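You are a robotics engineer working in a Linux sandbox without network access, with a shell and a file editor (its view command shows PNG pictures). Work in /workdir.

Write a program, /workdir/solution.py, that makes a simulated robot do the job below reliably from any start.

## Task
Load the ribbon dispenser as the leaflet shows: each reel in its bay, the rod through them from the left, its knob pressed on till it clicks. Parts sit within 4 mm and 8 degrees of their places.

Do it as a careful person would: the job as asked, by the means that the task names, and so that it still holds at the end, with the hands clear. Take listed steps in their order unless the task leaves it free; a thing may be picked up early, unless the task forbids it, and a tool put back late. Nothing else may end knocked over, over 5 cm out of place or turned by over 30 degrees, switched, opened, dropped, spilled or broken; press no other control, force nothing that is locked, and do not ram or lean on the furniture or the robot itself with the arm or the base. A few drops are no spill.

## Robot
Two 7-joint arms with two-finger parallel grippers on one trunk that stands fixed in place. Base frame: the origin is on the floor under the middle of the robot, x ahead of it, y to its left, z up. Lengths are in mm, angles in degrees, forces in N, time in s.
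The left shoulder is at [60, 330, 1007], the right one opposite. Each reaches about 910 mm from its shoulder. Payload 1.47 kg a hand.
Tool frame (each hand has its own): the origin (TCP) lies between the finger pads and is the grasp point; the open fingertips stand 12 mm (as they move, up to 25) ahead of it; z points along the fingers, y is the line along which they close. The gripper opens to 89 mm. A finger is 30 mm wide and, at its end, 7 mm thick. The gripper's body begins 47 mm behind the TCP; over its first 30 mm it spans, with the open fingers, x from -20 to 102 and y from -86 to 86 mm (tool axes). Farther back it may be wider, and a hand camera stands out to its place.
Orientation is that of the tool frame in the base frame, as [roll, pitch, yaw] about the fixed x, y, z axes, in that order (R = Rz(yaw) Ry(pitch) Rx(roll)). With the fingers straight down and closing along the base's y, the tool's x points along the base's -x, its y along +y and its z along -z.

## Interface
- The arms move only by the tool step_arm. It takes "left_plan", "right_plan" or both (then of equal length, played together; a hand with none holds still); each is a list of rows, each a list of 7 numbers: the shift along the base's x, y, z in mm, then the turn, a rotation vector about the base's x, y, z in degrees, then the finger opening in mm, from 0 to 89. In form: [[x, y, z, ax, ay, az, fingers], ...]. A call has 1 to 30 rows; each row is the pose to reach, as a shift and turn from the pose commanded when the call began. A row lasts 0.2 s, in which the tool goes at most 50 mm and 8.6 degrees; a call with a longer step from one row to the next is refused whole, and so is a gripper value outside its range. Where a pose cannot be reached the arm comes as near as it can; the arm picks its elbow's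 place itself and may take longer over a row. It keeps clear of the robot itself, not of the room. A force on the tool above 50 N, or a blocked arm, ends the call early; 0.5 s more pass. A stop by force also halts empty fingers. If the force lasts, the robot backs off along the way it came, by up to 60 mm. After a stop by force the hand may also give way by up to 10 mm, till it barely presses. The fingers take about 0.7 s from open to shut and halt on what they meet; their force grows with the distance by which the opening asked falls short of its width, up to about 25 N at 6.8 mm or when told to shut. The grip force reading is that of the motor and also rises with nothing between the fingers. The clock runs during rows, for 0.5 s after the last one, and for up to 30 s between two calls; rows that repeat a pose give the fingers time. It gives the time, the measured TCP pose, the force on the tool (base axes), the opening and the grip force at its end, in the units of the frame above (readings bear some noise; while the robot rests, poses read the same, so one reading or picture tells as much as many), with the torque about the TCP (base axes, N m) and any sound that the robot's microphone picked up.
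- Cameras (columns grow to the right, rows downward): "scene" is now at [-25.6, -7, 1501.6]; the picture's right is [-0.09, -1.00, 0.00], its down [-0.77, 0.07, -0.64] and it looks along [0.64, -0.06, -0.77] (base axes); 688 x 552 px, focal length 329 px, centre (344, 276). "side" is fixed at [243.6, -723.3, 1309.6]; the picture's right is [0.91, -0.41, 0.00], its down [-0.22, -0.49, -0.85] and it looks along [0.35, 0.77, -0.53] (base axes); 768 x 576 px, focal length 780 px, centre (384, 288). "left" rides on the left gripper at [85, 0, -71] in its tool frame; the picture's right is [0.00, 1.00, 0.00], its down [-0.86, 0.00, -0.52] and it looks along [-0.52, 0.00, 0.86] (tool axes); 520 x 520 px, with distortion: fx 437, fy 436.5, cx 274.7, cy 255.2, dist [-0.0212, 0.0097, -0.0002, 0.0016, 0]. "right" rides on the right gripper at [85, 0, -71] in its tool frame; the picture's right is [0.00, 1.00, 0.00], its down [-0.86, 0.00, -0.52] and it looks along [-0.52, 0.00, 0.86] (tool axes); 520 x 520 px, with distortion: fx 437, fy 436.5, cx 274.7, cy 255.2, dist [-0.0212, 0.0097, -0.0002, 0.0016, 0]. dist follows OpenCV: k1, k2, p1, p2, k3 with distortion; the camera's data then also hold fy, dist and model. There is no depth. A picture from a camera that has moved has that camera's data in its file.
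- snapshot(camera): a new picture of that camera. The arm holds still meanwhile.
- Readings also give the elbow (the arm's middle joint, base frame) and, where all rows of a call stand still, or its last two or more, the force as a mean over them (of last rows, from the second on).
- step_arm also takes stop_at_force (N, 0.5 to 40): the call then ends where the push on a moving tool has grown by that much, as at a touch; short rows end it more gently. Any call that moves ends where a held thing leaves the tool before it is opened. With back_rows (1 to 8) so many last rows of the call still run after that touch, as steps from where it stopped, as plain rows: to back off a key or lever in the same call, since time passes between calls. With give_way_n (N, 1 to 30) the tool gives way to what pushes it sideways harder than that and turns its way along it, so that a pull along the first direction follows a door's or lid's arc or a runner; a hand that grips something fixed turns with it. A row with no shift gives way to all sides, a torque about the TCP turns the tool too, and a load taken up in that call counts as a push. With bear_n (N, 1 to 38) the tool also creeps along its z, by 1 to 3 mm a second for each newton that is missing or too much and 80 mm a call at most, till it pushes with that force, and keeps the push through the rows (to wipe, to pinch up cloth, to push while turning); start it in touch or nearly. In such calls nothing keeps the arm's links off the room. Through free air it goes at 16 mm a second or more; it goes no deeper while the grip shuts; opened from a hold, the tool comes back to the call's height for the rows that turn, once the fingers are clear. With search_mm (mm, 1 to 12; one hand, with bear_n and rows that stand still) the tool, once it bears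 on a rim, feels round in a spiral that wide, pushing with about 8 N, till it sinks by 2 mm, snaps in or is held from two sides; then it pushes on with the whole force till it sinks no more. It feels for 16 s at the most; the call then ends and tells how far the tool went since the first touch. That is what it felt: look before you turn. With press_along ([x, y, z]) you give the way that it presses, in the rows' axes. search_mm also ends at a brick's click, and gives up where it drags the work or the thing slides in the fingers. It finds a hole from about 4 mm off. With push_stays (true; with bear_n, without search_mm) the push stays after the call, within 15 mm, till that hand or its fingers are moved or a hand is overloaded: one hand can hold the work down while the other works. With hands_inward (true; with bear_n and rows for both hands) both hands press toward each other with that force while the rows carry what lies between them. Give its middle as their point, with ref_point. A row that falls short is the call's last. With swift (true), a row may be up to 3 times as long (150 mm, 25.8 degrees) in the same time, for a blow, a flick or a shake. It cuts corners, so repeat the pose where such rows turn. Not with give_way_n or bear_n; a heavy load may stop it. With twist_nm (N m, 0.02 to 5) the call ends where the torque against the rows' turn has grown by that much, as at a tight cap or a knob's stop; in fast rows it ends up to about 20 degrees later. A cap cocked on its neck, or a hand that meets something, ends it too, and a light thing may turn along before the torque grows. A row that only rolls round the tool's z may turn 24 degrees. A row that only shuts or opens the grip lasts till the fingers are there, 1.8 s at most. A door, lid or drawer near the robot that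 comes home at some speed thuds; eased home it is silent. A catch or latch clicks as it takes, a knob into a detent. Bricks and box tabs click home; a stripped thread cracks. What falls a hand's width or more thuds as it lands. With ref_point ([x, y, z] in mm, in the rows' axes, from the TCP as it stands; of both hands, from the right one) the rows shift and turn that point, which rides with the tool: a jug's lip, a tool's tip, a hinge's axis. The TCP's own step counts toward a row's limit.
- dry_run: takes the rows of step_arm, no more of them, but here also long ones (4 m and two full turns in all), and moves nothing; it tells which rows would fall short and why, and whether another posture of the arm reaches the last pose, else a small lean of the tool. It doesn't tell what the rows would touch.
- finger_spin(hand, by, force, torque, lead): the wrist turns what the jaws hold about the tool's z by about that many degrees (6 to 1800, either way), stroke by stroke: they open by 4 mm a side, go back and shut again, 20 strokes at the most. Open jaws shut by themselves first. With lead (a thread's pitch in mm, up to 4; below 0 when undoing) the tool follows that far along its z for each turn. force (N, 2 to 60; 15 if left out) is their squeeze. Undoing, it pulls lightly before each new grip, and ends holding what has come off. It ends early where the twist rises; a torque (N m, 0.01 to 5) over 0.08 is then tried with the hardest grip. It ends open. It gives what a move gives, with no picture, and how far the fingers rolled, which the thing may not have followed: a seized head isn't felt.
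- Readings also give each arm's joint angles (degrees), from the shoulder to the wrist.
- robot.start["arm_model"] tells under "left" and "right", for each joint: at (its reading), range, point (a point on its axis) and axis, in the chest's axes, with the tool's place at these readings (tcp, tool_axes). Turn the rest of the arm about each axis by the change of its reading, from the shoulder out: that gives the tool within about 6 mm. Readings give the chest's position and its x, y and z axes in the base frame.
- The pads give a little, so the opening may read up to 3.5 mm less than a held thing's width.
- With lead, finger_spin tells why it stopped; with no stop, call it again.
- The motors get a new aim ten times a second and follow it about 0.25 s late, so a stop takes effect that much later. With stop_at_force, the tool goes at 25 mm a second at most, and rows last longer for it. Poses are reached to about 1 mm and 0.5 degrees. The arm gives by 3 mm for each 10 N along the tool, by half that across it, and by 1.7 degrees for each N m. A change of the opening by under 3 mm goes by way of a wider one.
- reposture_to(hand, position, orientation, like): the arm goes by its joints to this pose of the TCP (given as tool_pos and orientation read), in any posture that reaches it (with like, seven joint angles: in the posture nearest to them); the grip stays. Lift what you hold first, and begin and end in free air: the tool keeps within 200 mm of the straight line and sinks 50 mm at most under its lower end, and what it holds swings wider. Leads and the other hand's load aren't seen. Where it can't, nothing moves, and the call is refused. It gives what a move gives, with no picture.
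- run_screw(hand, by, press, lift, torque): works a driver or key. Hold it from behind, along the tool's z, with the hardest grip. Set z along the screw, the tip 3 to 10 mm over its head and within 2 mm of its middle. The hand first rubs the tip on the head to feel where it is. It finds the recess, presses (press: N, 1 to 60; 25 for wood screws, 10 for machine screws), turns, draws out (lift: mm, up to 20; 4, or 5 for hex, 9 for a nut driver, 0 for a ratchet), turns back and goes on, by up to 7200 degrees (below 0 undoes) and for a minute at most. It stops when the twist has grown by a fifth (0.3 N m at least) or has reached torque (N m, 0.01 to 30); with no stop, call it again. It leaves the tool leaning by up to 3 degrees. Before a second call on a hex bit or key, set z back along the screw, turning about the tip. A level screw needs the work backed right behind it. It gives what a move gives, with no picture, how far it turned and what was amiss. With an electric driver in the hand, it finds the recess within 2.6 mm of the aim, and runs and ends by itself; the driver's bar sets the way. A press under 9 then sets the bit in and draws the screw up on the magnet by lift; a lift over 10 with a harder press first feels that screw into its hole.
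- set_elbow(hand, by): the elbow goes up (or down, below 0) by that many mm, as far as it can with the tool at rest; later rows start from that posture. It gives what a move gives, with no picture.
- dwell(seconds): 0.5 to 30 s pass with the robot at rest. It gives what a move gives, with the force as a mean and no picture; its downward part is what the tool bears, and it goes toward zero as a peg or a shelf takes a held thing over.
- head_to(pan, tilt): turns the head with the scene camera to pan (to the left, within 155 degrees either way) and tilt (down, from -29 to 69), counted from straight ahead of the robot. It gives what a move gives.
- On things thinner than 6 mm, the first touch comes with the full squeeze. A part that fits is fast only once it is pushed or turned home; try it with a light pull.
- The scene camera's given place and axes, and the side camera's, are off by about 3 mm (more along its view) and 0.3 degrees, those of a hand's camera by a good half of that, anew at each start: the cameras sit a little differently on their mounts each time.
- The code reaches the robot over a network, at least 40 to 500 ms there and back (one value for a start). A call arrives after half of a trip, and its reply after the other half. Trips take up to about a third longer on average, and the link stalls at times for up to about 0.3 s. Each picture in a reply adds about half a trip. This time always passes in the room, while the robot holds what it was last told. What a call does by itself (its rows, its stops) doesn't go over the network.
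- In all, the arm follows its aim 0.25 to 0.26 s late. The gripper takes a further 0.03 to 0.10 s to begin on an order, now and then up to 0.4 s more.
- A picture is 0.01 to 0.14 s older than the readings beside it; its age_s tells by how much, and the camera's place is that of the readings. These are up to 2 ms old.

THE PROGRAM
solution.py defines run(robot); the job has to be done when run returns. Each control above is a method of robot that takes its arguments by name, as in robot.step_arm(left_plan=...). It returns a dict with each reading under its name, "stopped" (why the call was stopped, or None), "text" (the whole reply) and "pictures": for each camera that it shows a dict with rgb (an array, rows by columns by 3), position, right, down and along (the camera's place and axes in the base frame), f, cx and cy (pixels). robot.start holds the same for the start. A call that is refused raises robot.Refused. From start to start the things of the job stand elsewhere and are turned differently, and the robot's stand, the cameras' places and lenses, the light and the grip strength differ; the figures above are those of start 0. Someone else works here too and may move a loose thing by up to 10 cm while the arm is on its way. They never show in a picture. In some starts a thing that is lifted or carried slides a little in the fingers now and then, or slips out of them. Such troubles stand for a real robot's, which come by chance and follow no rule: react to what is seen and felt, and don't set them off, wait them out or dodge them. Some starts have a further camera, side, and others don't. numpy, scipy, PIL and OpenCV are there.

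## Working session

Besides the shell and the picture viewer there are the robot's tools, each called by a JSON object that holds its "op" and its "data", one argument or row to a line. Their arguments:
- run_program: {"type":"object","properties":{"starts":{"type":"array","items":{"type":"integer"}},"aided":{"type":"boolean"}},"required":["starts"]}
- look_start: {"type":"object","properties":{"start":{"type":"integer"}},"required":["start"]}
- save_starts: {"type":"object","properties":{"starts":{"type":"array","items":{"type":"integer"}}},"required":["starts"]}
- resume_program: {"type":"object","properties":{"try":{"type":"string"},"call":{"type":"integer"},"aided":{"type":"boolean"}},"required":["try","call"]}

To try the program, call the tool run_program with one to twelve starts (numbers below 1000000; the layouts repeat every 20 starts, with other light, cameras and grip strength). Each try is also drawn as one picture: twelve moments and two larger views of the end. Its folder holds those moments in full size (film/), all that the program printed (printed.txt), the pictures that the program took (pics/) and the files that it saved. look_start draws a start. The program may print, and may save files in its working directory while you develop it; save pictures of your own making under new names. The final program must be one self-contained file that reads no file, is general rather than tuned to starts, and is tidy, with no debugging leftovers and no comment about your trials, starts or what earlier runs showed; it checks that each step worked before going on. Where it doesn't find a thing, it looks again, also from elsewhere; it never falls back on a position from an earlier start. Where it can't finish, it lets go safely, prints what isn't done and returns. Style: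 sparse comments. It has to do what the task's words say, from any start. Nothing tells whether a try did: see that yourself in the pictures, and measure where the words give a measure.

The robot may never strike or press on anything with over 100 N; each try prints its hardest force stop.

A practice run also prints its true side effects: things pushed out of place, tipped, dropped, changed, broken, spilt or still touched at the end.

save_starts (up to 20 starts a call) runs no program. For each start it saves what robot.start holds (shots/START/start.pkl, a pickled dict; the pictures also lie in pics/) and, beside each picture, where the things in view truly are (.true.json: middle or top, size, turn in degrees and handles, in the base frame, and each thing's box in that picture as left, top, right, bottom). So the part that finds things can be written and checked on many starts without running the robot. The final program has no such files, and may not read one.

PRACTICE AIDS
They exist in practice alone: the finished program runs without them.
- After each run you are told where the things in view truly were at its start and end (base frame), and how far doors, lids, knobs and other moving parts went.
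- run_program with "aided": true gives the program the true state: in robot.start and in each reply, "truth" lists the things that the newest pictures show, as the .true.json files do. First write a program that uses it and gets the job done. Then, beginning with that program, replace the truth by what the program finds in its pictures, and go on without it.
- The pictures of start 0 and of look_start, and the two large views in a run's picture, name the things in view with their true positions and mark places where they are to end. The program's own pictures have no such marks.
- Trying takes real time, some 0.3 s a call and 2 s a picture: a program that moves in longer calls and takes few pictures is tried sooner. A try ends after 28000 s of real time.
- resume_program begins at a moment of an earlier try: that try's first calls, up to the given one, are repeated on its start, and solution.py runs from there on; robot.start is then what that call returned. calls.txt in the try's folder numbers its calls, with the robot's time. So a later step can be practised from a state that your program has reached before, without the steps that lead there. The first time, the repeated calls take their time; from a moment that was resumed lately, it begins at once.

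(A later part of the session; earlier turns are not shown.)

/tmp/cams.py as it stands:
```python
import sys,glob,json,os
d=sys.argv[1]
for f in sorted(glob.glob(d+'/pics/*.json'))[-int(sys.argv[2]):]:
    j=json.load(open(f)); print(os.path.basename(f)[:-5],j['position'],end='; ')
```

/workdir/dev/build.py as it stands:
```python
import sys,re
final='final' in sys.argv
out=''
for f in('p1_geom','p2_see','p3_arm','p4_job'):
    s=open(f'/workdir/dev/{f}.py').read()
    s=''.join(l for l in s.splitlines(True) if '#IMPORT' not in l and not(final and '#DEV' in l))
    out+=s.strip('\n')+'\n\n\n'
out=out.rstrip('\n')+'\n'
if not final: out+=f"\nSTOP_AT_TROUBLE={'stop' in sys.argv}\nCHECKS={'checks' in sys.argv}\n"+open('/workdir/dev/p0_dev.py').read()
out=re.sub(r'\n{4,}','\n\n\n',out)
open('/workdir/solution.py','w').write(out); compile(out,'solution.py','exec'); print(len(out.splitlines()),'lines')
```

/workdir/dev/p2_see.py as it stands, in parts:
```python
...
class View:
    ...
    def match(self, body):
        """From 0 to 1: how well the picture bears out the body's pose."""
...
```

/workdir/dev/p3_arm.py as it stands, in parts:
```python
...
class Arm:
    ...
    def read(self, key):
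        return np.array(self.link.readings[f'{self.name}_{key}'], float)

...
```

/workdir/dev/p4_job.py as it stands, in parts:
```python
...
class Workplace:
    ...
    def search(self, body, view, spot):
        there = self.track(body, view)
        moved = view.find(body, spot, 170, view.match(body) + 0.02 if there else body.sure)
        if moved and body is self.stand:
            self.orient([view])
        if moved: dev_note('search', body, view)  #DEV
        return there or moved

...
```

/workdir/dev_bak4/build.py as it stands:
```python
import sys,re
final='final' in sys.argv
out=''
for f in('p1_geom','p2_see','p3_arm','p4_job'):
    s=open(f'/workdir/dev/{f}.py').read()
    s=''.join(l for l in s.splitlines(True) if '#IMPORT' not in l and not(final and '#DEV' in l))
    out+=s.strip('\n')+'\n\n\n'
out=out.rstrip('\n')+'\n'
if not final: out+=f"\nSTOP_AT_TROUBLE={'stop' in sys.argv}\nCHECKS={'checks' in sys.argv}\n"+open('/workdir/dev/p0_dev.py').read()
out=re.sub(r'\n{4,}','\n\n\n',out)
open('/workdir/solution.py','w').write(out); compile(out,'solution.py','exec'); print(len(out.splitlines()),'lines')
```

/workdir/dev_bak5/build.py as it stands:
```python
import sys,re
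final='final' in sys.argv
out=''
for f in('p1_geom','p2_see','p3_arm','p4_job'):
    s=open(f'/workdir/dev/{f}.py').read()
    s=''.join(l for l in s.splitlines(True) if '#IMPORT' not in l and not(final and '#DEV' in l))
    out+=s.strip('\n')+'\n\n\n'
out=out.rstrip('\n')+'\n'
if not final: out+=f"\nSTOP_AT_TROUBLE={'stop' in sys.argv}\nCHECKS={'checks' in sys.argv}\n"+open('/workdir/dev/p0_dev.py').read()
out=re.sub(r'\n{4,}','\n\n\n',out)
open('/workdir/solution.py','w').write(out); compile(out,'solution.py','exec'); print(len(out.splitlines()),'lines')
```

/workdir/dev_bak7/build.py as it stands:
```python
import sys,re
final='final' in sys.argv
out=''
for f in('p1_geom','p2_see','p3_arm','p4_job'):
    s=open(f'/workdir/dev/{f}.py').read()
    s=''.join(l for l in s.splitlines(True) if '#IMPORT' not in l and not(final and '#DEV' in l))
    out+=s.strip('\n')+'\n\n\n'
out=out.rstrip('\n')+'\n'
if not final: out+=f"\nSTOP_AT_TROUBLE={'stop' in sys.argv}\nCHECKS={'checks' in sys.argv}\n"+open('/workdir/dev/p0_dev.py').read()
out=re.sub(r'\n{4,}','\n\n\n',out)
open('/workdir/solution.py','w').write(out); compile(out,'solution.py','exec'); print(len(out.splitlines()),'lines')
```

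```bash
cd /workdir; python - <<'E'
import glob,re,numpy as np
np.set_printoptions(suppress=True)
for f in sorted(glob.glob('runs/*/log.txt')):
    n=int(f[5:8])
    if n not in (10,11,12,13,17,18,19,32): continue
    L=open(f).read().splitlines()
    for i,l in enumerate(L):
        m=re.match(r'TROUBLE the (.*) slipped',l)
        if not m or m[1]=='stand': continue
        part=m[1]
        at=[re.search(r'-> \[([^\]]*)\]',x) for x in L[i-4:i]]; at=[a for a in at if a][-1][1]
        pk=[x for x in L[:i] if x.startswith('pick '+part)]
        pk=re.search(r'\[([^\]]*)\] yaw (\S+)',pk[-1]) if pk else None
        nxt=None
        for x in L[i:]:
            q=re.match(r'(search|track|pick|locate|find)\S* '+part+r' \[([^\]]*)\] yaw (\S+) pitch (\S+) match \[(\S+?)[\] ]',x)
            if q and float(q[5])>0.47: nxt=q; break
        print(f[5:-8].ljust(14),part.ljust(11),'picked',(np.array(pk[1].split(),float).round(),pk[2]) if pk else '','tcp',np.array(at.split(','),float).round(),'->',(np.array(nxt[2].split(),float).round(),nxt[3],nxt[4]) if nxt else 'LOST?')
E
cat dev/exp2.py | head -50
```

```text
010_start4     red reel    picked (array([ 632., -265.,  777.]), '176.36') tcp [621. -68. 876.] -> (array([ 562., -182.,  750.]), '86.01', '-89.26')
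011_start4     red reel    picked (array([ 632., -265.,  777.]), '176.10') tcp [620. -56. 877.] -> (array([ 566., -173.,  750.]), '71.19', '-89.42')
012_start14    pink reel   picked (array([ 560., -348.,  777.]), '7.42') tcp [602. -36. 875.] -> (array([ 572., -155.,  758.]), '28.95', '-89.18')
012_start8     pink reel   picked (array([ 628., -235.,  777.]), '-6.20') tcp [ 625. -235.  877.] -> (array([ 612., -224.,  775.]), '84.27', '-64.93')
012_start8     rod         picked (array([615., 273., 767.]), '-102.70') tcp [619. 280. 862.] -> (array([616., 273., 766.]), '-102.72', '0.35')
012_start8     knob        picked (array([645., 156., 764.]), '76.86') tcp [ 570. -139.  864.] -> (array([681., -73., 749.]), '141.09', '-0.81')
012_start8     knob        picked (array([682., -73., 751.]), '140.52') tcp [ 632. -105.  872.] -> (array([667., -36., 750.]), '81.68', '-0.85')
013_start14    purple reel picked (array([ 684., -331.,  777.]), '7.70') tcp [ 622. -123.  864.] -> (array([ 584., -141.,  754.]), '107.73', '-89.12')
013_start15    rod         picked (array([552., 252., 767.]), '-107.18') tcp [554. 260. 796.] -> (array([556., 254., 766.]), '-114.17', '1.49')
013_start4     red reel    picked (array([ 632., -265.,  776.]), '176.15') tcp [618. -44. 866.] -> (array([571., -93., 757.]), '75.99', '-71.87')
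013_start4     red reel    picked (array([572., -93., 757.]), '76.19') tcp [600. -41. 876.] -> (array([526., -88., 750.]), '59.13', '-89.35')
013_start4     rod         picked (array([632., 323., 766.]), '-99.53') tcp [613. 210. 828.] -> (array([766.,  64., 733.]), '-94.06', '4.32')
013_start7     red reel    picked (array([ 549., -319.,  777.]), '0.78') tcp [ 543. -174.  859.] -> (array([ 524., -218.,  768.]), '169.08', '0.02')
013_start8     rod         picked (array([614., 272., 769.]), '-102.88') tcp [613. 203. 830.] -> (array([612., 221., 760.]), '-94.88', '-3.65')
017_start21    knob        picked (array([527., 202., 764.]), '87.77') tcp [528. 141. 860.] -> (array([527., 191., 764.]), '78.13', '9.18')
017_start33    purple reel picked (array([ 702., -265.,  777.]), '7.04') tcp [ 622. -103.  866.] -> (array([ 602., -117.,  762.]), '90.51', '-70.48')
018_start1044  rod         picked (array([633., 323., 767.]), '-100.01') tcp [591. 214. 832.] -> (array([597., 228., 758.]), '-87.62', '-7.83')
018_start1044  rod         picked (array([596., 227., 761.]), '-88.22') tcp [595. 235. 826.] -> (array([ 691., -245.,  770.]), '169.73', '13.90')
018_start1048  red reel    picked (array([ 697., -242.,  777.]), '-5.96') tcp [623. -21. 865.] -> (array([ 627., -117.,  750.]), '145.94', '-89.19')
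018_start1054  red reel    picked (array([ 628., -339.,  777.]), '7.35') tcp [635. -43. 867.] -> (array([534., -86., 751.]), '77.37', '-89.26')
019_start1044  red reel    picked (array([ 632., -265.,  777.]), '-3.33') tcp [623. -14. 867.] -> (array([ 544., -113.,  750.]), '50.14', '-89.35')
019_start1044  knob        picked (array([561., 139., 751.]), '20.49') tcp [ 622. -101.  860.] -> (array([ 712., -211.,  750.]), '94.74', '0.99')
019_start1044  knob        picked (array([ 710., -209.,  751.]), '-84.70') tcp [ 710. -220.  824.] -> (array([ 653., -137.,  747.]), '104.04', '2.06')
019_start1046  rod         picked (array([618., 272., 766.]), '-105.76') tcp [607. 132. 818.] -> LOST?
019_start1054  purple reel picked (array([ 685., -332.,  777.]), '7.82') tcp [612. -97. 865.] -> (array([ 642., -136.,  768.]), '122.43', '0.12')
032_start4005  rod         picked (array([580., 157., 766.]), '-78.58') tcp [582. 119. 808.] -> (array([548., 114., 752.]), '-80.59', '3.17')
032_start4005  rod         picked (array([548., 115., 751.]), '-80.28') tcp [566.   4. 824.] -> (array([550., 105., 751.]), '-78.82', '3.32')
032_start4008  pink reel   picked (array([ 628., -234.,  777.]), '-5.95') tcp [609. -34. 866.] -> (array([ 533., -168.,  759.]), '178.79', '-89.91')
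032_start4008  rod         picked (array([615., 273., 766.]), '-102.07') tcp [616. 282. 820.] -> LOST?
032_start4011  rod         picked (array([557., 242., 764.]), '-88.48') tcp [574. 154. 831.] -> (array([587., 161., 759.]), '-83.63', '-6.22')
032_start4011  rod         picked (array([704., 198., 752.]), '90.03') tcp [705. 189. 819.] -> (array([692., 195., 751.]), '84.99', '-3.44')
032_start4013  red reel    picked (array([ 645., -272.,  777.]), '7.43') tcp [614. -42. 865.] -> (array([ 589., -112.,  767.]), '93.71', '0.23')
import sys,subprocess
subprocess.run(['python','/workdir/dev/build.py'])
open('/workdir/solution.py','a').write(f'''
PACES = {sys.argv[1]}; EACH = {sys.argv[2]}; LEFT = collections.Counter(); FIRST = {{}}; RNG = np.random.default_rng(int(time.time() * 1000) % 2 ** 31)
_travel = Workplace.travel
def travel(self, arm, goal, alone=True):
    b = arm.load; name = b and b.name.split()[0]
    if b and name in EACH and LEFT[name] < EACH[name]:
        c = goal @ b.local.p
        target = self.on_axis(-18 - WALL - TIP) if b is self.rod else self.stand.pose @ b.place.p + (self.stand.pose.axis * 30 if b is self.knob else 0)
        if size((c - target)[:2]) < 6 and c[2] > target[2] + 10:
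            if name not in FIRST:
                FIRST[name] = b.pose + ((self.stand.pose.p[0] + 60 - b.pose.p[0]) * X if b is self.rod else 0)
            first = FIRST[name]
            opts = [placing(b.local, first.p, s * first.axis) for s in ((1,) if b in (self.rod,) else (1, -1))]
            opts = sorted([o for o in opts if arm.reaches(o, 0.5)], key=lambda o: abs(arm.spin(o) - arm.spin(goal)))
            if opts and abs(arm.spin(opts[0]) - arm.spin(goal)) < 130:
                start = self.raised(arm, opts[0]); LEFT[name] += 1
                _travel(self, arm, start)
                pace = PACES[RNG.integers(len(PACES))]
                end = self.raised(arm, goal)
                poses = arm.path(arm.aim, end, pace)
                u = RNG.uniform(0.05, 0.95)
                k = int(np.argmin([size(p.p - (start.p + u * (end.p - start.p))) for p in poses]))
                k = max(k - 1, 0)
                if k > 20: arm.play(poses[:k - 18]); poses = poses[k - 18:]; k = 18
                part = poses[:k + 4]; part += part[-1:] * 3
                rows = [[*map(float, arm.aim.step_to(p)), arm.width + 20 if i >= k else 0] for i, p in enumerate(part)]
                self.link('step_arm', **{{f'{{arm.name}}_plan': rows[:30]}})
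                at = poses[min(k + 1, len(poses) - 1)] @ b.local.p
                arm.aim = arm.pose; arm.release(); b.drop()
                self.link('dwell', seconds=4); self.park(arm); self.snap()
                t = dev_truth(b)
                edge = GRID[0][np.argmax(self.distances[:, cell(self.stand.pose.p + 100 * Y)[1]] > 0)]
                dev_print('EXP', pace, name, round(u, 2), 'from', (start @ b.local.p - self.stand.pose.p).round().astype(int), 'at', (at - self.stand.pose.p).round().astype(int), 'end', (np.array(t[0]) - self.stand.pose.p).round().astype(int) if t else 'none', t[2] if t else '', 'edge', round(edge - self.stand.pose.p[0]))
                if not t or t[0][2] < 700:
                    if b in self.reels: self.reels.remove(b); self.bodies.remove(b)
                    else: raise KeyboardInterrupt
                raise Trouble('dropped')
    if b is self.rod and name in EACH and LEFT[name] >= EACH[name]: raise KeyboardInterrupt
    return _travel(self, arm, goal, alone)
Workplace.travel = travel
_snap = Workplace.snap
def snap(self, arm=None):
    DEV.truth = None
    return _snap(self, arm)
Workplace.snap = snap
def run(robot):
    job = Job(robot); dev_start(job); shaken = False; n = 0
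    try:
```

```bash
cd /workdir; python -c "
import cv2,numpy as np
d='runs/033_start5016/pics/'
ims=[cv2.imread(d+f'{n}.png') for n in ('371_right','374_right','407_right','410_right','416_left','424_left')]
cv2.imwrite('/tmp/m.png',np.vstack([np.hstack(ims[:3]),np.hstack(ims[3:])]))
"
```

```text
(no output)
```

View /tmp/m.png

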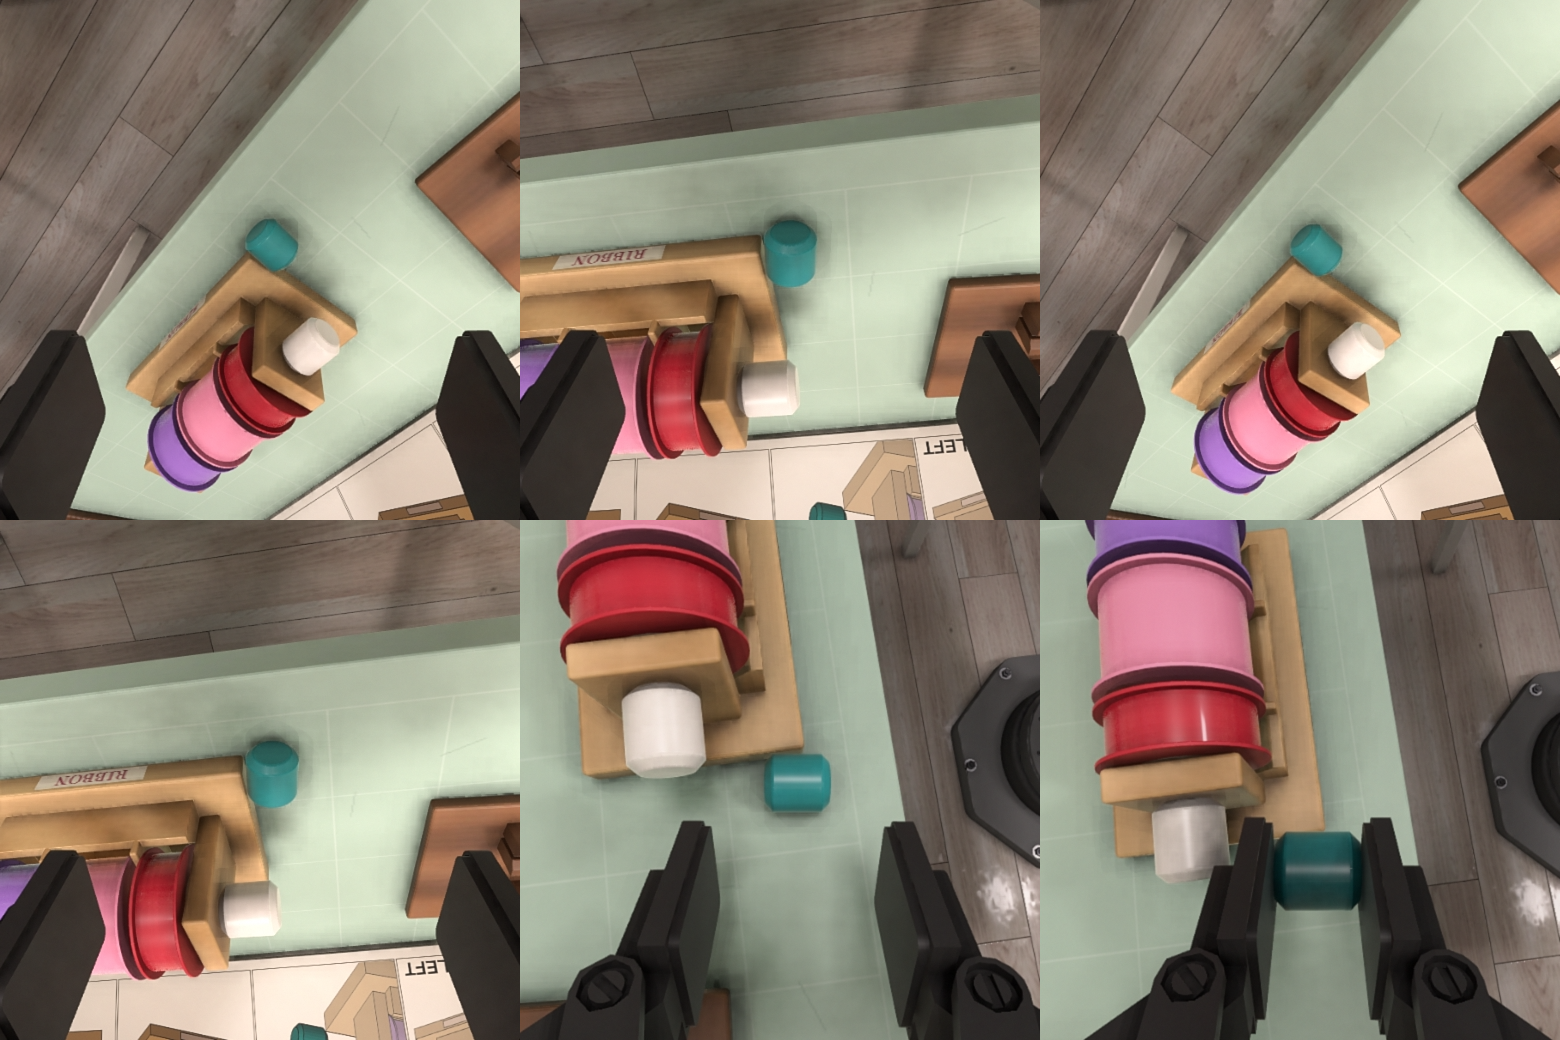

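{"op": "run_program", "data": {
  "starts": [5000,5001,5002,5003,5004,5005,5006,5007,5008,5009]
}}

```text
start 5000: the program ran to its end; ended at 833 s after 375 calls; force stops 0; side effects: none; picture: runs/034_start5000/film.png
truly, at the start (base frame, mm): ribbon dispenser stand middle [578.0, -90.0, 774.0], turned -67.0 degrees; satin ribbon reel middle [588.0, -284.0, 777.0], turned -146.0 degrees; satin ribbon reel middle [531.0, -323.0, 777.0], turned -146.0 degrees; satin ribbon reel middle [635.0, -252.0, 777.0], turned -146.0 degrees; dispenser rod middle [549.0, 133.0, 766.0], turned -70.0 degrees; rod knob middle [592.0, 78.0, 764.0], turned 75.0 degrees; rod rest middle [575.0, 123.0, 753.0], turned -103.0 degrees; spool cradle middle [578.0, -291.0, 752.0], turned 34.0 degrees; letter peg middle [475.0, 380.0, 767.0], turned -90.0 degrees; letter peg middle [530.0, 380.0, 767.0], turned -90.0 degrees; letter peg middle [420.0, 380.0, 767.0], turned -90.0 degrees; letter rack middle [475.0, 380.0, 750.0], turned -90.0 degrees; leaflet middle [794.0, -145.0, 873.0], turned -90.0 degrees
truly, at the end (base frame, mm): ribbon dispenser stand middle [557.0, -87.0, 774.0], turned -89.0 degrees; satin ribbon reel middle [557.0, -52.0, 789.0], turned 1.0 degrees; satin ribbon reel middle [557.0, -83.0, 789.0], turned 1.0 degrees; satin ribbon reel middle [558.0, -117.0, 789.0], turned 1.0 degrees; dispenser rod middle [558.0, -83.0, 791.0], turned 1.0 degrees; rod knob middle [558.0, -154.0, 791.0], turned 1.0 degrees; letter peg middle [420.0, 380.0, 767.0], turned -90.0 degrees; letter peg middle [475.0, 380.0, 767.0], turned -90.0 degrees; letter rack middle [475.0, 380.0, 750.0], turned -90.0 degrees; letter peg middle [530.0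, 380.0, 767.0], turned -90.0 degrees; peg holder middle [475.0, 565.0, 758.0], turned -90.0 degrees; stamp handle middle [575.0, 565.0, 790.0], turned -90.0 degrees; handle rest middle [575.0, 565.0, 749.0], turned -90.0 degrees; spool cradle middle [578.0, -291.0, 752.0], turned 35.0 degrees; letter peg middle [420.0, 750.0, 767.0], turned -90.0 degrees; letter peg middle [475.0, 750.0, 767.0], turned -90.0 degrees
While setting the stand: the right arm was stopped on its way.
The dispenser is loaded.

start 5001: the program ran to its end; ended at 558 s after 276 calls; force stops 0; side effects: none; picture: runs/034_start5001/film.png
truly, at the start (base frame, mm): ribbon dispenser stand middle [538.0, 12.0, 774.0], turned 77.0 degrees; satin ribbon reel middle [536.0, -290.0, 777.0], turned -169.0 degrees; satin ribbon reel middle [468.0, -303.0, 777.0], turned -169.0 degrees; satin ribbon reel middle [592.0, -279.0, 777.0], turned -169.0 degrees; dispenser rod middle [476.0, 249.0, 766.0], turned -60.0 degrees; rod knob middle [528.0, 202.0, 764.0], turned 85.0 degrees; rod rest middle [504.0, 244.0, 753.0], turned -93.0 degrees; letter peg middle [480.0, 480.0, 767.0], turned -90.0 degrees; letter peg middle [425.0, 480.0, 767.0], turned -90.0 degrees; letter peg middle [370.0, 480.0, 767.0], turned -90.0 degrees; letter rack middle [425.0, 480.0, 750.0], turned -90.0 degrees; spool cradle middle [524.0, -292.0, 752.0], turned 11.0 degrees; leaflet middle [734.0, 26.0, 873.0], turned -87.0 degrees
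truly, at the end (base frame, mm): ribbon dispenser stand middle [530.0, 11.0, 774.0], turned -90.0 degrees; satin ribbon reel middle [530.0, 45.0, 789.0], turned 0.0 degrees; satin ribbon reel middle [530.0, 14.0, 789.0], turned 18.0 degrees; satin ribbon reel middle [530.0, -20.0, 789.0], turned 0.0 degrees; dispenser rod middle [530.0, 14.0, 791.0], turned 0.0 degrees; rod knob middle [530.0, -57.0, 791.0], turned 1.0 degrees; letter peg middle [370.0, 480.0, 767.0], turned -90.0 degrees; letter peg middle [425.0, 480.0, 767.0], turned -90.0 degrees; letter rack middle [425.0, 480.0, 750.0], turned -90.0 degrees; letter peg middle [480.0, 480.0, 767.0], turned -90.0 degrees; spool cradle middle [524.0, -292.0, 752.0], turned 11.0 degrees; peg holder middle [425.0, 665.0, 758.0], turned -90.0 degrees; rod rest middle [504.0, 244.0, 753.0], turned -93.0 degrees; stamp handle middle [525.0, 665.0, 790.0], turned -90.0 degrees; handle rest middle [525.0, 665.0, 749.0], turned -90.0 degrees
The dispenser is loaded.

start 5002: the program ran to its end; ended at 723 s after 353 calls; force stops 0; side effects: none; picture: runs/034_start5002/film.png
truly, at the start (base frame, mm): ribbon dispenser stand middle [617.0, 5.0, 774.0], turned -74.0 degrees; satin ribbon reel middle [596.0, -266.0, 777.0], turned 157.0 degrees; satin ribbon reel middle [533.0, -239.0, 777.0], turned 157.0 degrees; satin ribbon reel middle [648.0, -289.0, 777.0], turned 157.0 degrees; dispenser rod middle [555.0, 210.0, 766.0], turned -67.0 degrees; rod knob middle [600.0, 156.0, 764.0], turned 78.0 degrees; rod rest middle [582.0, 201.0, 753.0], turned -100.0 degrees; letter peg middle [420.0, 480.0, 767.0], turned -90.0 degrees; letter peg middle [475.0, 480.0, 767.0], turned -90.0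 degrees; letter peg middle [530.0, 480.0, 767.0], turned -90.0 degrees; letter rack middle [475.0, 480.0, 750.0], turned -90.0 degrees
truly, at the end (base frame, mm): ribbon dispenser stand middle [616.0, 7.0, 774.0], turned -74.0 degrees; satin ribbon reel middle [607.0, 40.0, 789.0], turned -164.0 degrees; satin ribbon reel middle [615.0, 11.0, 789.0], turned -164.0 degrees; satin ribbon reel middle [625.0, -23.0, 789.0], turned -164.0 degrees; dispenser rod middle [615.0, 12.0, 791.0], turned -164.0 degrees; rod knob middle [634.0, -57.0, 791.0], turned 16.0 degrees; letter peg middle [420.0, 480.0, 767.0], turned -90.0 degrees; letter peg middle [475.0, 480.0, 767.0], turned -90.0 degrees; letter rack middle [475.0, 480.0, 750.0], turned -90.0 degrees; letter peg middle [530.0, 480.0, 767.0], turned -90.0 degrees; peg holder middle [475.0, 665.0, 758.0], turned -90.0 degrees; spool cradle middle [585.0, -261.0, 752.0], turned -23.0 degrees; stamp handle middle [575.0, 665.0, 790.0], turned -90.0 degrees; handle rest middle [575.0, 665.0, 749.0], turned -90.0 degrees; rod rest middle [582.0, 201.0, 753.0], turned -100.0 degrees
While setting the stand: the views of the stand disagree.
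While setting the stand: the stand is not where it was.
The dispenser is loaded.

start 5003: the program ran to its end; ended at 652 s after 318 calls; force stops 0; side effects: none; picture: runs/034_start5003/film.png
truly, at the start (base frame, mm): ribbon dispenser stand middle [702.0, 37.0, 774.0], turned 73.0 degrees; satin ribbon reel middle [679.0, -148.0, 777.0], turned -180.0 degrees; satin ribbon reel middle [610.0, -148.0, 777.0], turned -180.0 degrees; satin ribbon reel middle [736.0, -148.0, 777.0], turned -180.0 degrees; dispenser rod middle [667.0, 273.0, 766.0], turned -35.0 degrees; rod knob middle [734.0, 252.0, 764.0], turned 110.0 degrees; letter peg middle [520.0, 530.0, 767.0], turned -90.0 degrees; rod rest middle [694.0, 280.0, 753.0], turned -68.0 degrees; letter peg middle [575.0, 530.0, 767.0], turned -90.0 degrees; letter rack middle [575.0, 530.0, 750.0], turned -90.0 degrees; letter peg middle [630.0, 530.0, 767.0], turned -90.0 degrees
truly, at the end (base frame, mm): ribbon dispenser stand middle [643.0, 0.0, 774.0], turned -90.0 degrees; satin ribbon reel middle [643.0, 34.0, 789.0], turned 180.0 degrees; satin ribbon reel middle [642.0, 3.0, 789.0], turned 180.0 degrees; satin ribbon reel middle [642.0, -31.0, 789.0], turned 178.0 degrees; dispenser rod middle [643.0, 3.0, 791.0], turned 0.0 degrees; rod knob middle [642.0, -68.0, 791.0], turned 1.0 degrees; letter peg middle [520.0, 530.0, 767.0], turned -90.0 degrees; letter peg middle [575.0, 530.0, 767.0], turned -90.0 degrees; letter rack middle [575.0, 530.0, 750.0], turned -90.0 degrees; letter peg middle [630.0, 530.0, 767.0], turned -90.0 degrees
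The dispenser is loaded.

start 5004: the program ran to its end; ended at 675 s after 331 calls; force stops 0; side effects: none; picture: runs/034_start5004/film.png
truly, at the start (base frame, mm): ribbon dispenser stand middle [637.0, -80.0, 774.0], turned -31.0 degrees; satin ribbon reel middle [632.0, -266.0, 777.0], turned 176.0 degrees; satin ribbon reel middle [563.0, -261.0, 777.0], turned 176.0 degrees; satin ribbon reel middle [689.0, -269.0, 777.0], turned 176.0 degrees; dispenser rod middle [622.0, 261.0, 766.0], turned -67.0 degrees; rod knob middle [668.0, 208.0, 764.0], turned 77.0 degrees; rod rest middle [649.0, 253.0, 753.0], turned -100.0 degrees; letter peg middle [470.0, 480.0, 767.0], turned -90.0 degrees; letter peg middle [525.0, 480.0, 767.0], turned -90.0 degrees; letter rack middle [525.0, 480.0, 750.0], turned -90.0 degrees; letter peg middle [580.0, 480.0, 767.0], turned -90.0 degrees
truly, at the end (base frame, mm): ribbon dispenser stand middle [623.0, 3.0, 774.0], turned -90.0 degrees; satin ribbon reel middle [623.0, 37.0, 789.0], turned 0.0 degrees; satin ribbon reel middle [623.0, 6.0, 789.0], turned 0.0 degrees; satin ribbon reel middle [623.0, -28.0, 789.0], turned 0.0 degrees; dispenser rod middle [623.0, 6.0, 791.0], turned 0.0 degrees; rod knob middle [623.0, -65.0, 791.0], turned -180.0 degrees; letter peg middle [470.0, 480.0, 767.0], turned -90.0 degrees; letter peg middle [525.0, 480.0, 767.0], turned -90.0 degrees; letter rack middle [525.0, 480.0, 750.0], turned -90.0 degrees; letter peg middle [580.0, 480.0, 767.0], turned -90.0 degrees; peg holder middle [525.0, 665.0, 758.0], turned -90.0 degrees; spool cradle middle [620.0, -264.0, 752.0], turned -4.0 degrees; stamp handle middle [625.0, 665.0, 790.0], turned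 -90.0 degrees; rod rest middle [648.0, 253.0, 753.0], turned -100.0 degrees
The dispenser is loaded.

start 5005: the program ran to its end; ended at 1122 s after 400 calls; force stops 0; side effects: none; picture: runs/034_start5005/film.png
truly, at the start (base frame, mm): ribbon dispenser stand middle [628.0, -166.0, 774.0], turned -122.0 degrees; satin ribbon reel middle [652.0, -305.0, 777.0], turned -180.0 degrees; satin ribbon reel middle [583.0, -305.0, 777.0], turned -180.0 degrees; satin ribbon reel middle [709.0, -305.0, 777.0], turned -180.0 degrees; dispenser rod middle [593.0, 96.0, 766.0], turned -46.0 degrees; rod knob middle [655.0, 63.0, 764.0], turned 99.0 degrees; rod rest middle [621.0, 98.0, 753.0], turned -78.0 degrees; spool cradle middle [640.0, -305.0, 752.0], turned 0.0 degrees; letter peg middle [470.0, 430.0, 767.0], turned -90.0 degrees; letter peg middle [525.0, 430.0, 767.0], turned -90.0 degrees; leaflet middle [844.0, -95.0, 873.0], turned -90.0 degrees; letter rack middle [525.0, 430.0, 750.0], turned -90.0 degrees; letter peg middle [580.0, 430.0, 767.0], turned -90.0 degrees
truly, at the end (base frame, mm): ribbon dispenser stand middle [586.0, -103.0, 774.0], turned -90.0 degrees; satin ribbon reel middle [586.0, -69.0, 789.0], turned -180.0 degrees; satin ribbon reel middle [586.0, -99.0, 789.0], turned -180.0 degrees; satin ribbon reel middle [586.0, -134.0, 789.0], turned -179.0 degrees; dispenser rod middle [586.0, -100.0, 791.0], turned -180.0 degrees; rod knob middle [584.0, -20.0, 751.0], turned -128.0 degrees; letter peg middle [470.0, 430.0, 767.0], turned -90.0 degrees; letter peg middle [525.0, 430.0, 767.0], turned -90.0 degrees; letter rack middle [525.0, 430.0, 750.0], turned -90.0 degrees; letter peg middle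 [580.0, 430.0, 767.0], turned -90.0 degrees; peg holder middle [525.0, 615.0, 758.0], turned -90.0 degrees; stamp handle middle [625.0, 615.0, 790.0], turned -90.0 degrees; spool cradle middle [640.0, -304.0, 752.0], turned 0.0 degrees; handle rest middle [625.0, 615.0, 749.0], turned -90.0 degrees
While setting the stand: the stand slipped out of the fingers.
While pressing the knob on: the knob slipped out of the fingers.
While pressing the knob on: no hand can grip the knob.
While pressing the knob on: no hand can grip the knob.
While pressing the knob on: no hand can grip the knob.
While pressing the knob on: no hand can grip the knob.
While pressing the knob on: no hand can grip the knob.
While pressing the knob on: no hand can grip the knob.
While pressing the knob on: no hand can grip the knob.
While pressing the knob on: no hand can grip the knob.
While pressing the knob on: no hand can grip the knob.
Stopped, since no hand can grip the knob. Not done: pressing the knob on.

start 5006: the program ran to its end; ended at 800 s after 392 calls; force stops 0; side effects: none; picture: runs/034_start5006/film.png
truly, at the start (base frame, mm): ribbon dispenser stand middle [639.0, -53.0, 774.0], turned 54.0 degrees; satin ribbon reel middle [636.0, -210.0, 777.0], turned -169.0 degrees; satin ribbon reel middle [569.0, -224.0, 777.0], turned -169.0 degrees; satin ribbon reel middle [692.0, -199.0, 777.0], turned -169.0 degrees; dispenser rod middle [601.0, 211.0, 766.0], turned -73.0 degrees; rod knob middle [641.0, 153.0, 764.0], turned 72.0 degrees; rod rest middle [627.0, 200.0, 753.0], turned -106.0 degrees; spool cradle middle [625.0, -213.0, 752.0], turned 11.0 degrees; letter peg middle [470.0, 430.0, 767.0], turned -90.0 degrees; letter peg middle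 [525.0, 430.0, 767.0], turned -90.0 degrees; letter rack middle [525.0, 430.0, 750.0], turned -90.0 degrees; letter peg middle [580.0, 430.0, 767.0], turned -90.0 degrees
truly, at the end (base frame, mm): ribbon dispenser stand middle [606.0, -23.0, 774.0], turned -89.0 degrees; satin ribbon reel middle [606.0, 10.0, 789.0], turned -175.0 degrees; satin ribbon reel middle [606.0, -20.0, 789.0], turned -179.0 degrees; satin ribbon reel middle [607.0, -55.0, 789.0], turned -178.0 degrees; dispenser rod middle [606.0, -20.0, 791.0], turned 0.0 degrees; rod knob middle [607.0, -92.0, 791.0], turned -180.0 degrees; letter peg middle [470.0, 430.0, 767.0], turned -90.0 degrees; letter peg middle [525.0, 430.0, 767.0], turned -90.0 degrees; letter rack middle [525.0, 430.0, 750.0], turned -90.0 degrees; letter peg middle [580.0, 430.0, 767.0], turned -90.0 degrees; peg holder middle [525.0, 615.0, 758.0], turned -90.0 degrees; stamp handle middle [625.0, 615.0, 790.0], turned -90.0 degrees; handle rest middle [625.0, 615.0, 749.0], turned -90.0 degrees; spool cradle middle [625.0, -213.0, 752.0], turned 11.0 degrees
While setting the stand: the views of the stand disagree.
While pressing the knob on: the knob is not where it was.
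The dispenser is loaded.

start 5007: the program ran to its end; ended at 588 s after 303 calls; force stops 0; side effects: none; picture: runs/034_start5007/film.png
truly, at the start (base frame, mm): ribbon dispenser stand middle [550.0, -21.0, 774.0], turned -172.0 degrees; satin ribbon reel middle [550.0, -319.0, 777.0], turned -179.0 degrees; satin ribbon reel middle [481.0, -321.0, 777.0], turned -179.0 degrees; satin ribbon reel middle [607.0, -318.0, 777.0], turned -179.0 degrees; dispenser rod middle [488.0, 196.0, 766.0], turned -73.0 degrees; rod knob middle [528.0, 138.0, 764.0], turned 71.0 degrees; rod rest middle [514.0, 184.0, 753.0], turned -106.0 degrees; spool cradle middle [538.0, -320.0, 752.0], turned 1.0 degrees; letter peg middle [425.0, 430.0, 767.0], turned -90.0 degrees; letter peg middle [480.0, 430.0, 767.0], turned -90.0 degrees; letter peg middle [370.0, 430.0, 767.0], turned -90.0 degrees; leaflet middle [744.0, -95.0, 873.0], turned -90.0 degrees; letter rack middle [425.0, 430.0, 750.0], turned -90.0 degrees
truly, at the end (base frame, mm): ribbon dispenser stand middle [530.0, -54.0, 774.0], turned -90.0 degrees; satin ribbon reel middle [530.0, -20.0, 789.0], turned 0.0 degrees; satin ribbon reel middle [530.0, -51.0, 789.0], turned 0.0 degrees; satin ribbon reel middle [530.0, -85.0, 789.0], turned 0.0 degrees; dispenser rod middle [530.0, -51.0, 791.0], turned 0.0 degrees; rod knob middle [530.0, -122.0, 791.0], turned 180.0 degrees; letter peg middle [370.0, 430.0, 767.0], turned -90.0 degrees; letter peg middle [425.0, 430.0, 767.0], turned -90.0 degrees; letter rack middle [425.0, 430.0, 750.0], turned -90.0 degrees; letter peg middle [480.0, 430.0, 767.0], turned -90.0 degrees; peg holder middle [425.0, 615.0, 758.0], turned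 -90.0 degrees; stamp handle middle [525.0, 615.0, 790.0], turned -90.0 degrees; spool cradle middle [538.0, -320.0, 752.0], turned 1.0 degrees; handle rest middle [525.0, 615.0, 749.0], turned -90.0 degrees; rod rest middle [515.0, 184.0, 753.0], turned -106.0 degrees
The dispenser is loaded.

start 5008: the program ran to its end; ended at 672 s after 335 calls; force stops 0; side effects: none; picture: runs/034_start5008/film.png
truly, at the start (base frame, mm): ribbon dispenser stand middle [612.0, -64.0, 774.0], turned 166.0 degrees; satin ribbon reel middle [697.0, -242.0, 777.0], turned 174.0 degrees; satin ribbon reel middle [628.0, -235.0, 777.0], turned 174.0 degrees; satin ribbon reel middle [754.0, -248.0, 777.0], turned 174.0 degrees; dispenser rod middle [602.0, 211.0, 766.0], turned -70.0 degrees; rod knob middle [645.0, 156.0, 764.0], turned 75.0 degrees; rod rest middle [628.0, 202.0, 753.0], turned -102.0 degrees; spool cradle middle [685.0, -241.0, 752.0], turned -6.0 degrees; letter peg middle [470.0, 480.0, 767.0], turned -90.0 degrees; leaflet middle [819.0, 31.0, 873.0], turned -90.0 degrees; letter peg middle [525.0, 480.0, 767.0], turned -90.0 degrees; letter rack middle [525.0, 480.0, 750.0], turned -90.0 degrees; letter peg middle [580.0, 480.0, 767.0], turned -90.0 degrees
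truly, at the end (base frame, mm): ribbon dispenser stand middle [607.0, -21.0, 774.0], turned -90.0 degrees; satin ribbon reel middle [607.0, 13.0, 789.0], turned 0.0 degrees; satin ribbon reel middle [607.0, -18.0, 789.0], turned -1.0 degrees; satin ribbon reel middle [607.0, -52.0, 789.0], turned 0.0 degrees; dispenser rod middle [607.0, -18.0, 791.0], turned 0.0 degrees; rod knob middle [607.0, -89.0, 791.0], turned 180.0 degrees; letter peg middle [470.0, 480.0, 767.0], turned -90.0 degrees; letter peg middle [525.0, 480.0, 767.0], turned -90.0 degrees; letter rack middle [525.0, 480.0, 750.0], turned -90.0 degrees; letter peg middle [580.0, 480.0, 767.0], turned -90.0 degrees; peg holder middle [525.0, 665.0, 758.0], turned -90.0 degrees; stamp handle middle [625.0, 665.0, 790.0], turned -90.0 degrees
The dispenser is loaded.

start 5009: the program ran to its end; ended at 756 s after 327 calls; force stops 0; side effects: none; picture: runs/034_start5009/film.png
truly, at the start (base frame, mm): ribbon dispenser stand middle [596.0, -70.0, 774.0], turned -5.0 degrees; satin ribbon reel middle [600.0, -243.0, 777.0], turned -176.0 degrees; satin ribbon reel middle [531.0, -248.0, 777.0], turned -176.0 degrees; satin ribbon reel middle [657.0, -239.0, 777.0], turned -176.0 degrees; dispenser rod middle [577.0, 221.0, 766.0], turned -55.0 degrees; rod knob middle [633.0, 178.0, 764.0], turned 89.0 degrees; rod rest middle [606.0, 218.0, 753.0], turned -88.0 degrees; letter peg middle [420.0, 480.0, 767.0], turned -90.0 degrees; letter peg middle [475.0, 480.0, 767.0], turned -90.0 degrees; letter peg middle [530.0, 480.0, 767.0], turned -90.0 degrees; letter rack middle [475.0, 480.0, 750.0], turned -90.0 degrees
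truly, at the end (base frame, mm): ribbon dispenser stand middle [591.0, 41.0, 774.0], turned -90.0 degrees; satin ribbon reel middle [591.0, 75.0, 789.0], turned 180.0 degrees; satin ribbon reel middle [591.0, 45.0, 789.0], turned 180.0 degrees; satin ribbon reel middle [591.0, 10.0, 789.0], turned 180.0 degrees; dispenser rod middle [591.0, 45.0, 791.0], turned 180.0 degrees; rod knob middle [591.0, -27.0, 791.0], turned 180.0 degrees; letter peg middle [420.0, 480.0, 767.0], turned -90.0 degrees; letter peg middle [475.0, 480.0, 767.0], turned -90.0 degrees; letter rack middle [475.0, 480.0, 750.0], turned -90.0 degrees; letter peg middle [530.0, 480.0, 767.0], turned -90.0 degrees; peg holder middle [475.0, 665.0, 758.0], turned -90.0 degrees; stamp handle middle [575.0, 665.0, 790.0], turned -90.0 degrees; spool cradle middle [588.0, -244.0, 752.0], turned 4.0 degrees; handle rest middle [575.0, 665.0, 749.0], turned -90.0 degrees; rod rest middle [606.0, 218.0, 753.0], turned -88.0 degrees
While setting the stand: the views of the stand disagree.
The dispenser is loaded.
```

View /workdir/runs/033_start5016/pics/487_right.png

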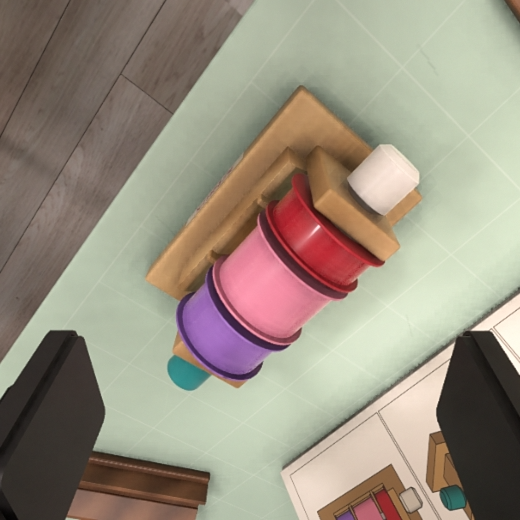

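```bash
cd /workdir; python /tmp/cams.py runs/034_start5005 9; echo; python /tmp/cams.py runs/034_start5000 200 | cut -c1-900; echo; head -60 runs/034_start5000/calls.txt | tr '\n' ';'; python - <<'E'
import cv2,numpy as np,glob
f=sorted(glob.glob('runs/034_start5005/pics/*right.png')+glob.glob('runs/034_start5005/pics/*left.png'))[-3:]
g=[cv2.resize(cv2.imread(x),(520,417)) for x in sorted(glob.glob('runs/034_start5000/film/*.png'))[1:4]]
print(f, sorted(glob.glob('runs/034_start5000/film/*.png'))[1:4])
cv2.imwrite('/tmp/m.png',np.vstack([np.hstack([cv2.imread(x) for x in f]),np.hstack(g)]))
E
```

```text
414_scene [-27.0, -0.2, 1499.4]; 416_scene [-27.0, -0.2, 1499.4]; 419_right [503.0, 71.2, 955.7]; 422_right [482.4, 59.2, 893.3]; 428_right [508.0, -8.9, 960.1]; 432_scene [-27.0, -0.2, 1499.4]; 434_scene [-27.0, -0.2, 1499.4]; 437_right [504.5, 69.3, 953.5]; 440_right [481.1, 57.8, 892.1]; 
000_left [396.3, 99.3, 1099.7]; 000_right [347.0, -310.6, 1120.7]; 000_scene [-25.0, -7.5, 1502.8]; 000_side [741.8, 507.6, 1404.6]; 001_left [396.4, 99.2, 1099.7]; 002_right [346.9, -310.8, 1120.8]; 008_scene [-27.0, -0.0, 1499.4]; 012_right [664.9, 36.5, 959.4]; 016_scene [-27.0, -0.0, 1499.4]; 020_left [850.7, 270.4, 990.7]; 027_right [100.1, 61.4, 959.8]; 032_scene [-27.0, -0.0, 1499.4]; 043_right [664.3, 38.2, 958.3]; 047_scene [-27.0, -0.0, 1499.4]; 051_left [264.6, 55.6, 957.1]; 056_left [558.1, 445.0, 958.4]; 061_scene [-27.0, -0.0, 1499.4]; 064_left [86.8, 27.9, 935.6]; 069_left [697.7, 246.5, 961.5]; 074_left [558.4, 205.9, 960.6]; 080_right [542.4, -108.4, 961.7]; 084_right [698.6, 44.9, 959.9]; 087_right [656.9, 2.5, 959.3]; 091_right [499.9, 4.2, 960.8]; 095_right [658.9, -9.5, 945.1]; 099_right [589.6, -201.8, 944.4]; 105_scene [-27.0, -0.0, 1499.4]; 108_right [545.9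, -12.6

1 0.2 s snapshot;2 0.5 s snapshot;3 2.7 s reposture_to;4 5.2 s reposture_to;5 6.4 s head_to;6 7.6 s dwell;7 7.8 s snapshot;8 15.0 s step_arm;9 16.1 s dwell;10 16.3 s snapshot;11 22.4 s step_arm;12 23.6 s dwell;13 23.9 s snapshot;14 29.6 s step_arm;15 30.8 s dwell;16 30.9 s snapshot;17 36.7 s step_arm;18 43.7 s step_arm;19 44.8 s step_arm;20 45.9 s dwell;21 46.1 s snapshot;22 53.5 s step_arm;23 54.6 s step_arm;24 55.7 s dwell;25 55.9 s snapshot;26 61.4 s step_arm;27 62.7 s step_arm;28 64.0 s step_arm;29 69.4 s step_arm;30 71.2 s reposture_to;31 76.5 s step_arm;32 77.6 s dwell;33 77.8 s snapshot;34 83.8 s step_arm;35 85.0 s dwell;36 85.1 s snapshot;37 89.7 s step_arm;38 90.9 s dwell;39 91.1 s snapshot;40 98.7 s step_arm;41 100.4 s step_arm;42 101.5 s dwell;43 101.7 s snapshot;44 106.8 s step_arm;45 110.7 s reposture_to;46 111.9 s dwell;47 112.0 s snapshot;48 116.7 s step_arm;49 117.9 s dwell;50 118.0 s snapshot;51 124.2 s step_arm;52 125.3 s dwell;53 125.5 s snapshot;54 135.3 s step_arm;55 137.0 s step_arm;56 138.1 s dwell;57 138.3 s snapshot;58 148.0 s step_arm;59 150.4 s step_arm;60 154.4 s step_arm;['runs/034_start5005/pics/428_right.png', 'runs/034_start5005/pics/437_right.png', 'runs/034_start5005/pics/440_right.png'] ['runs/034_start5000/film/01_30s.png', 'runs/034_start5000/film/02_84s.png', 'runs/034_start5000/film/03_118s.png']
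```

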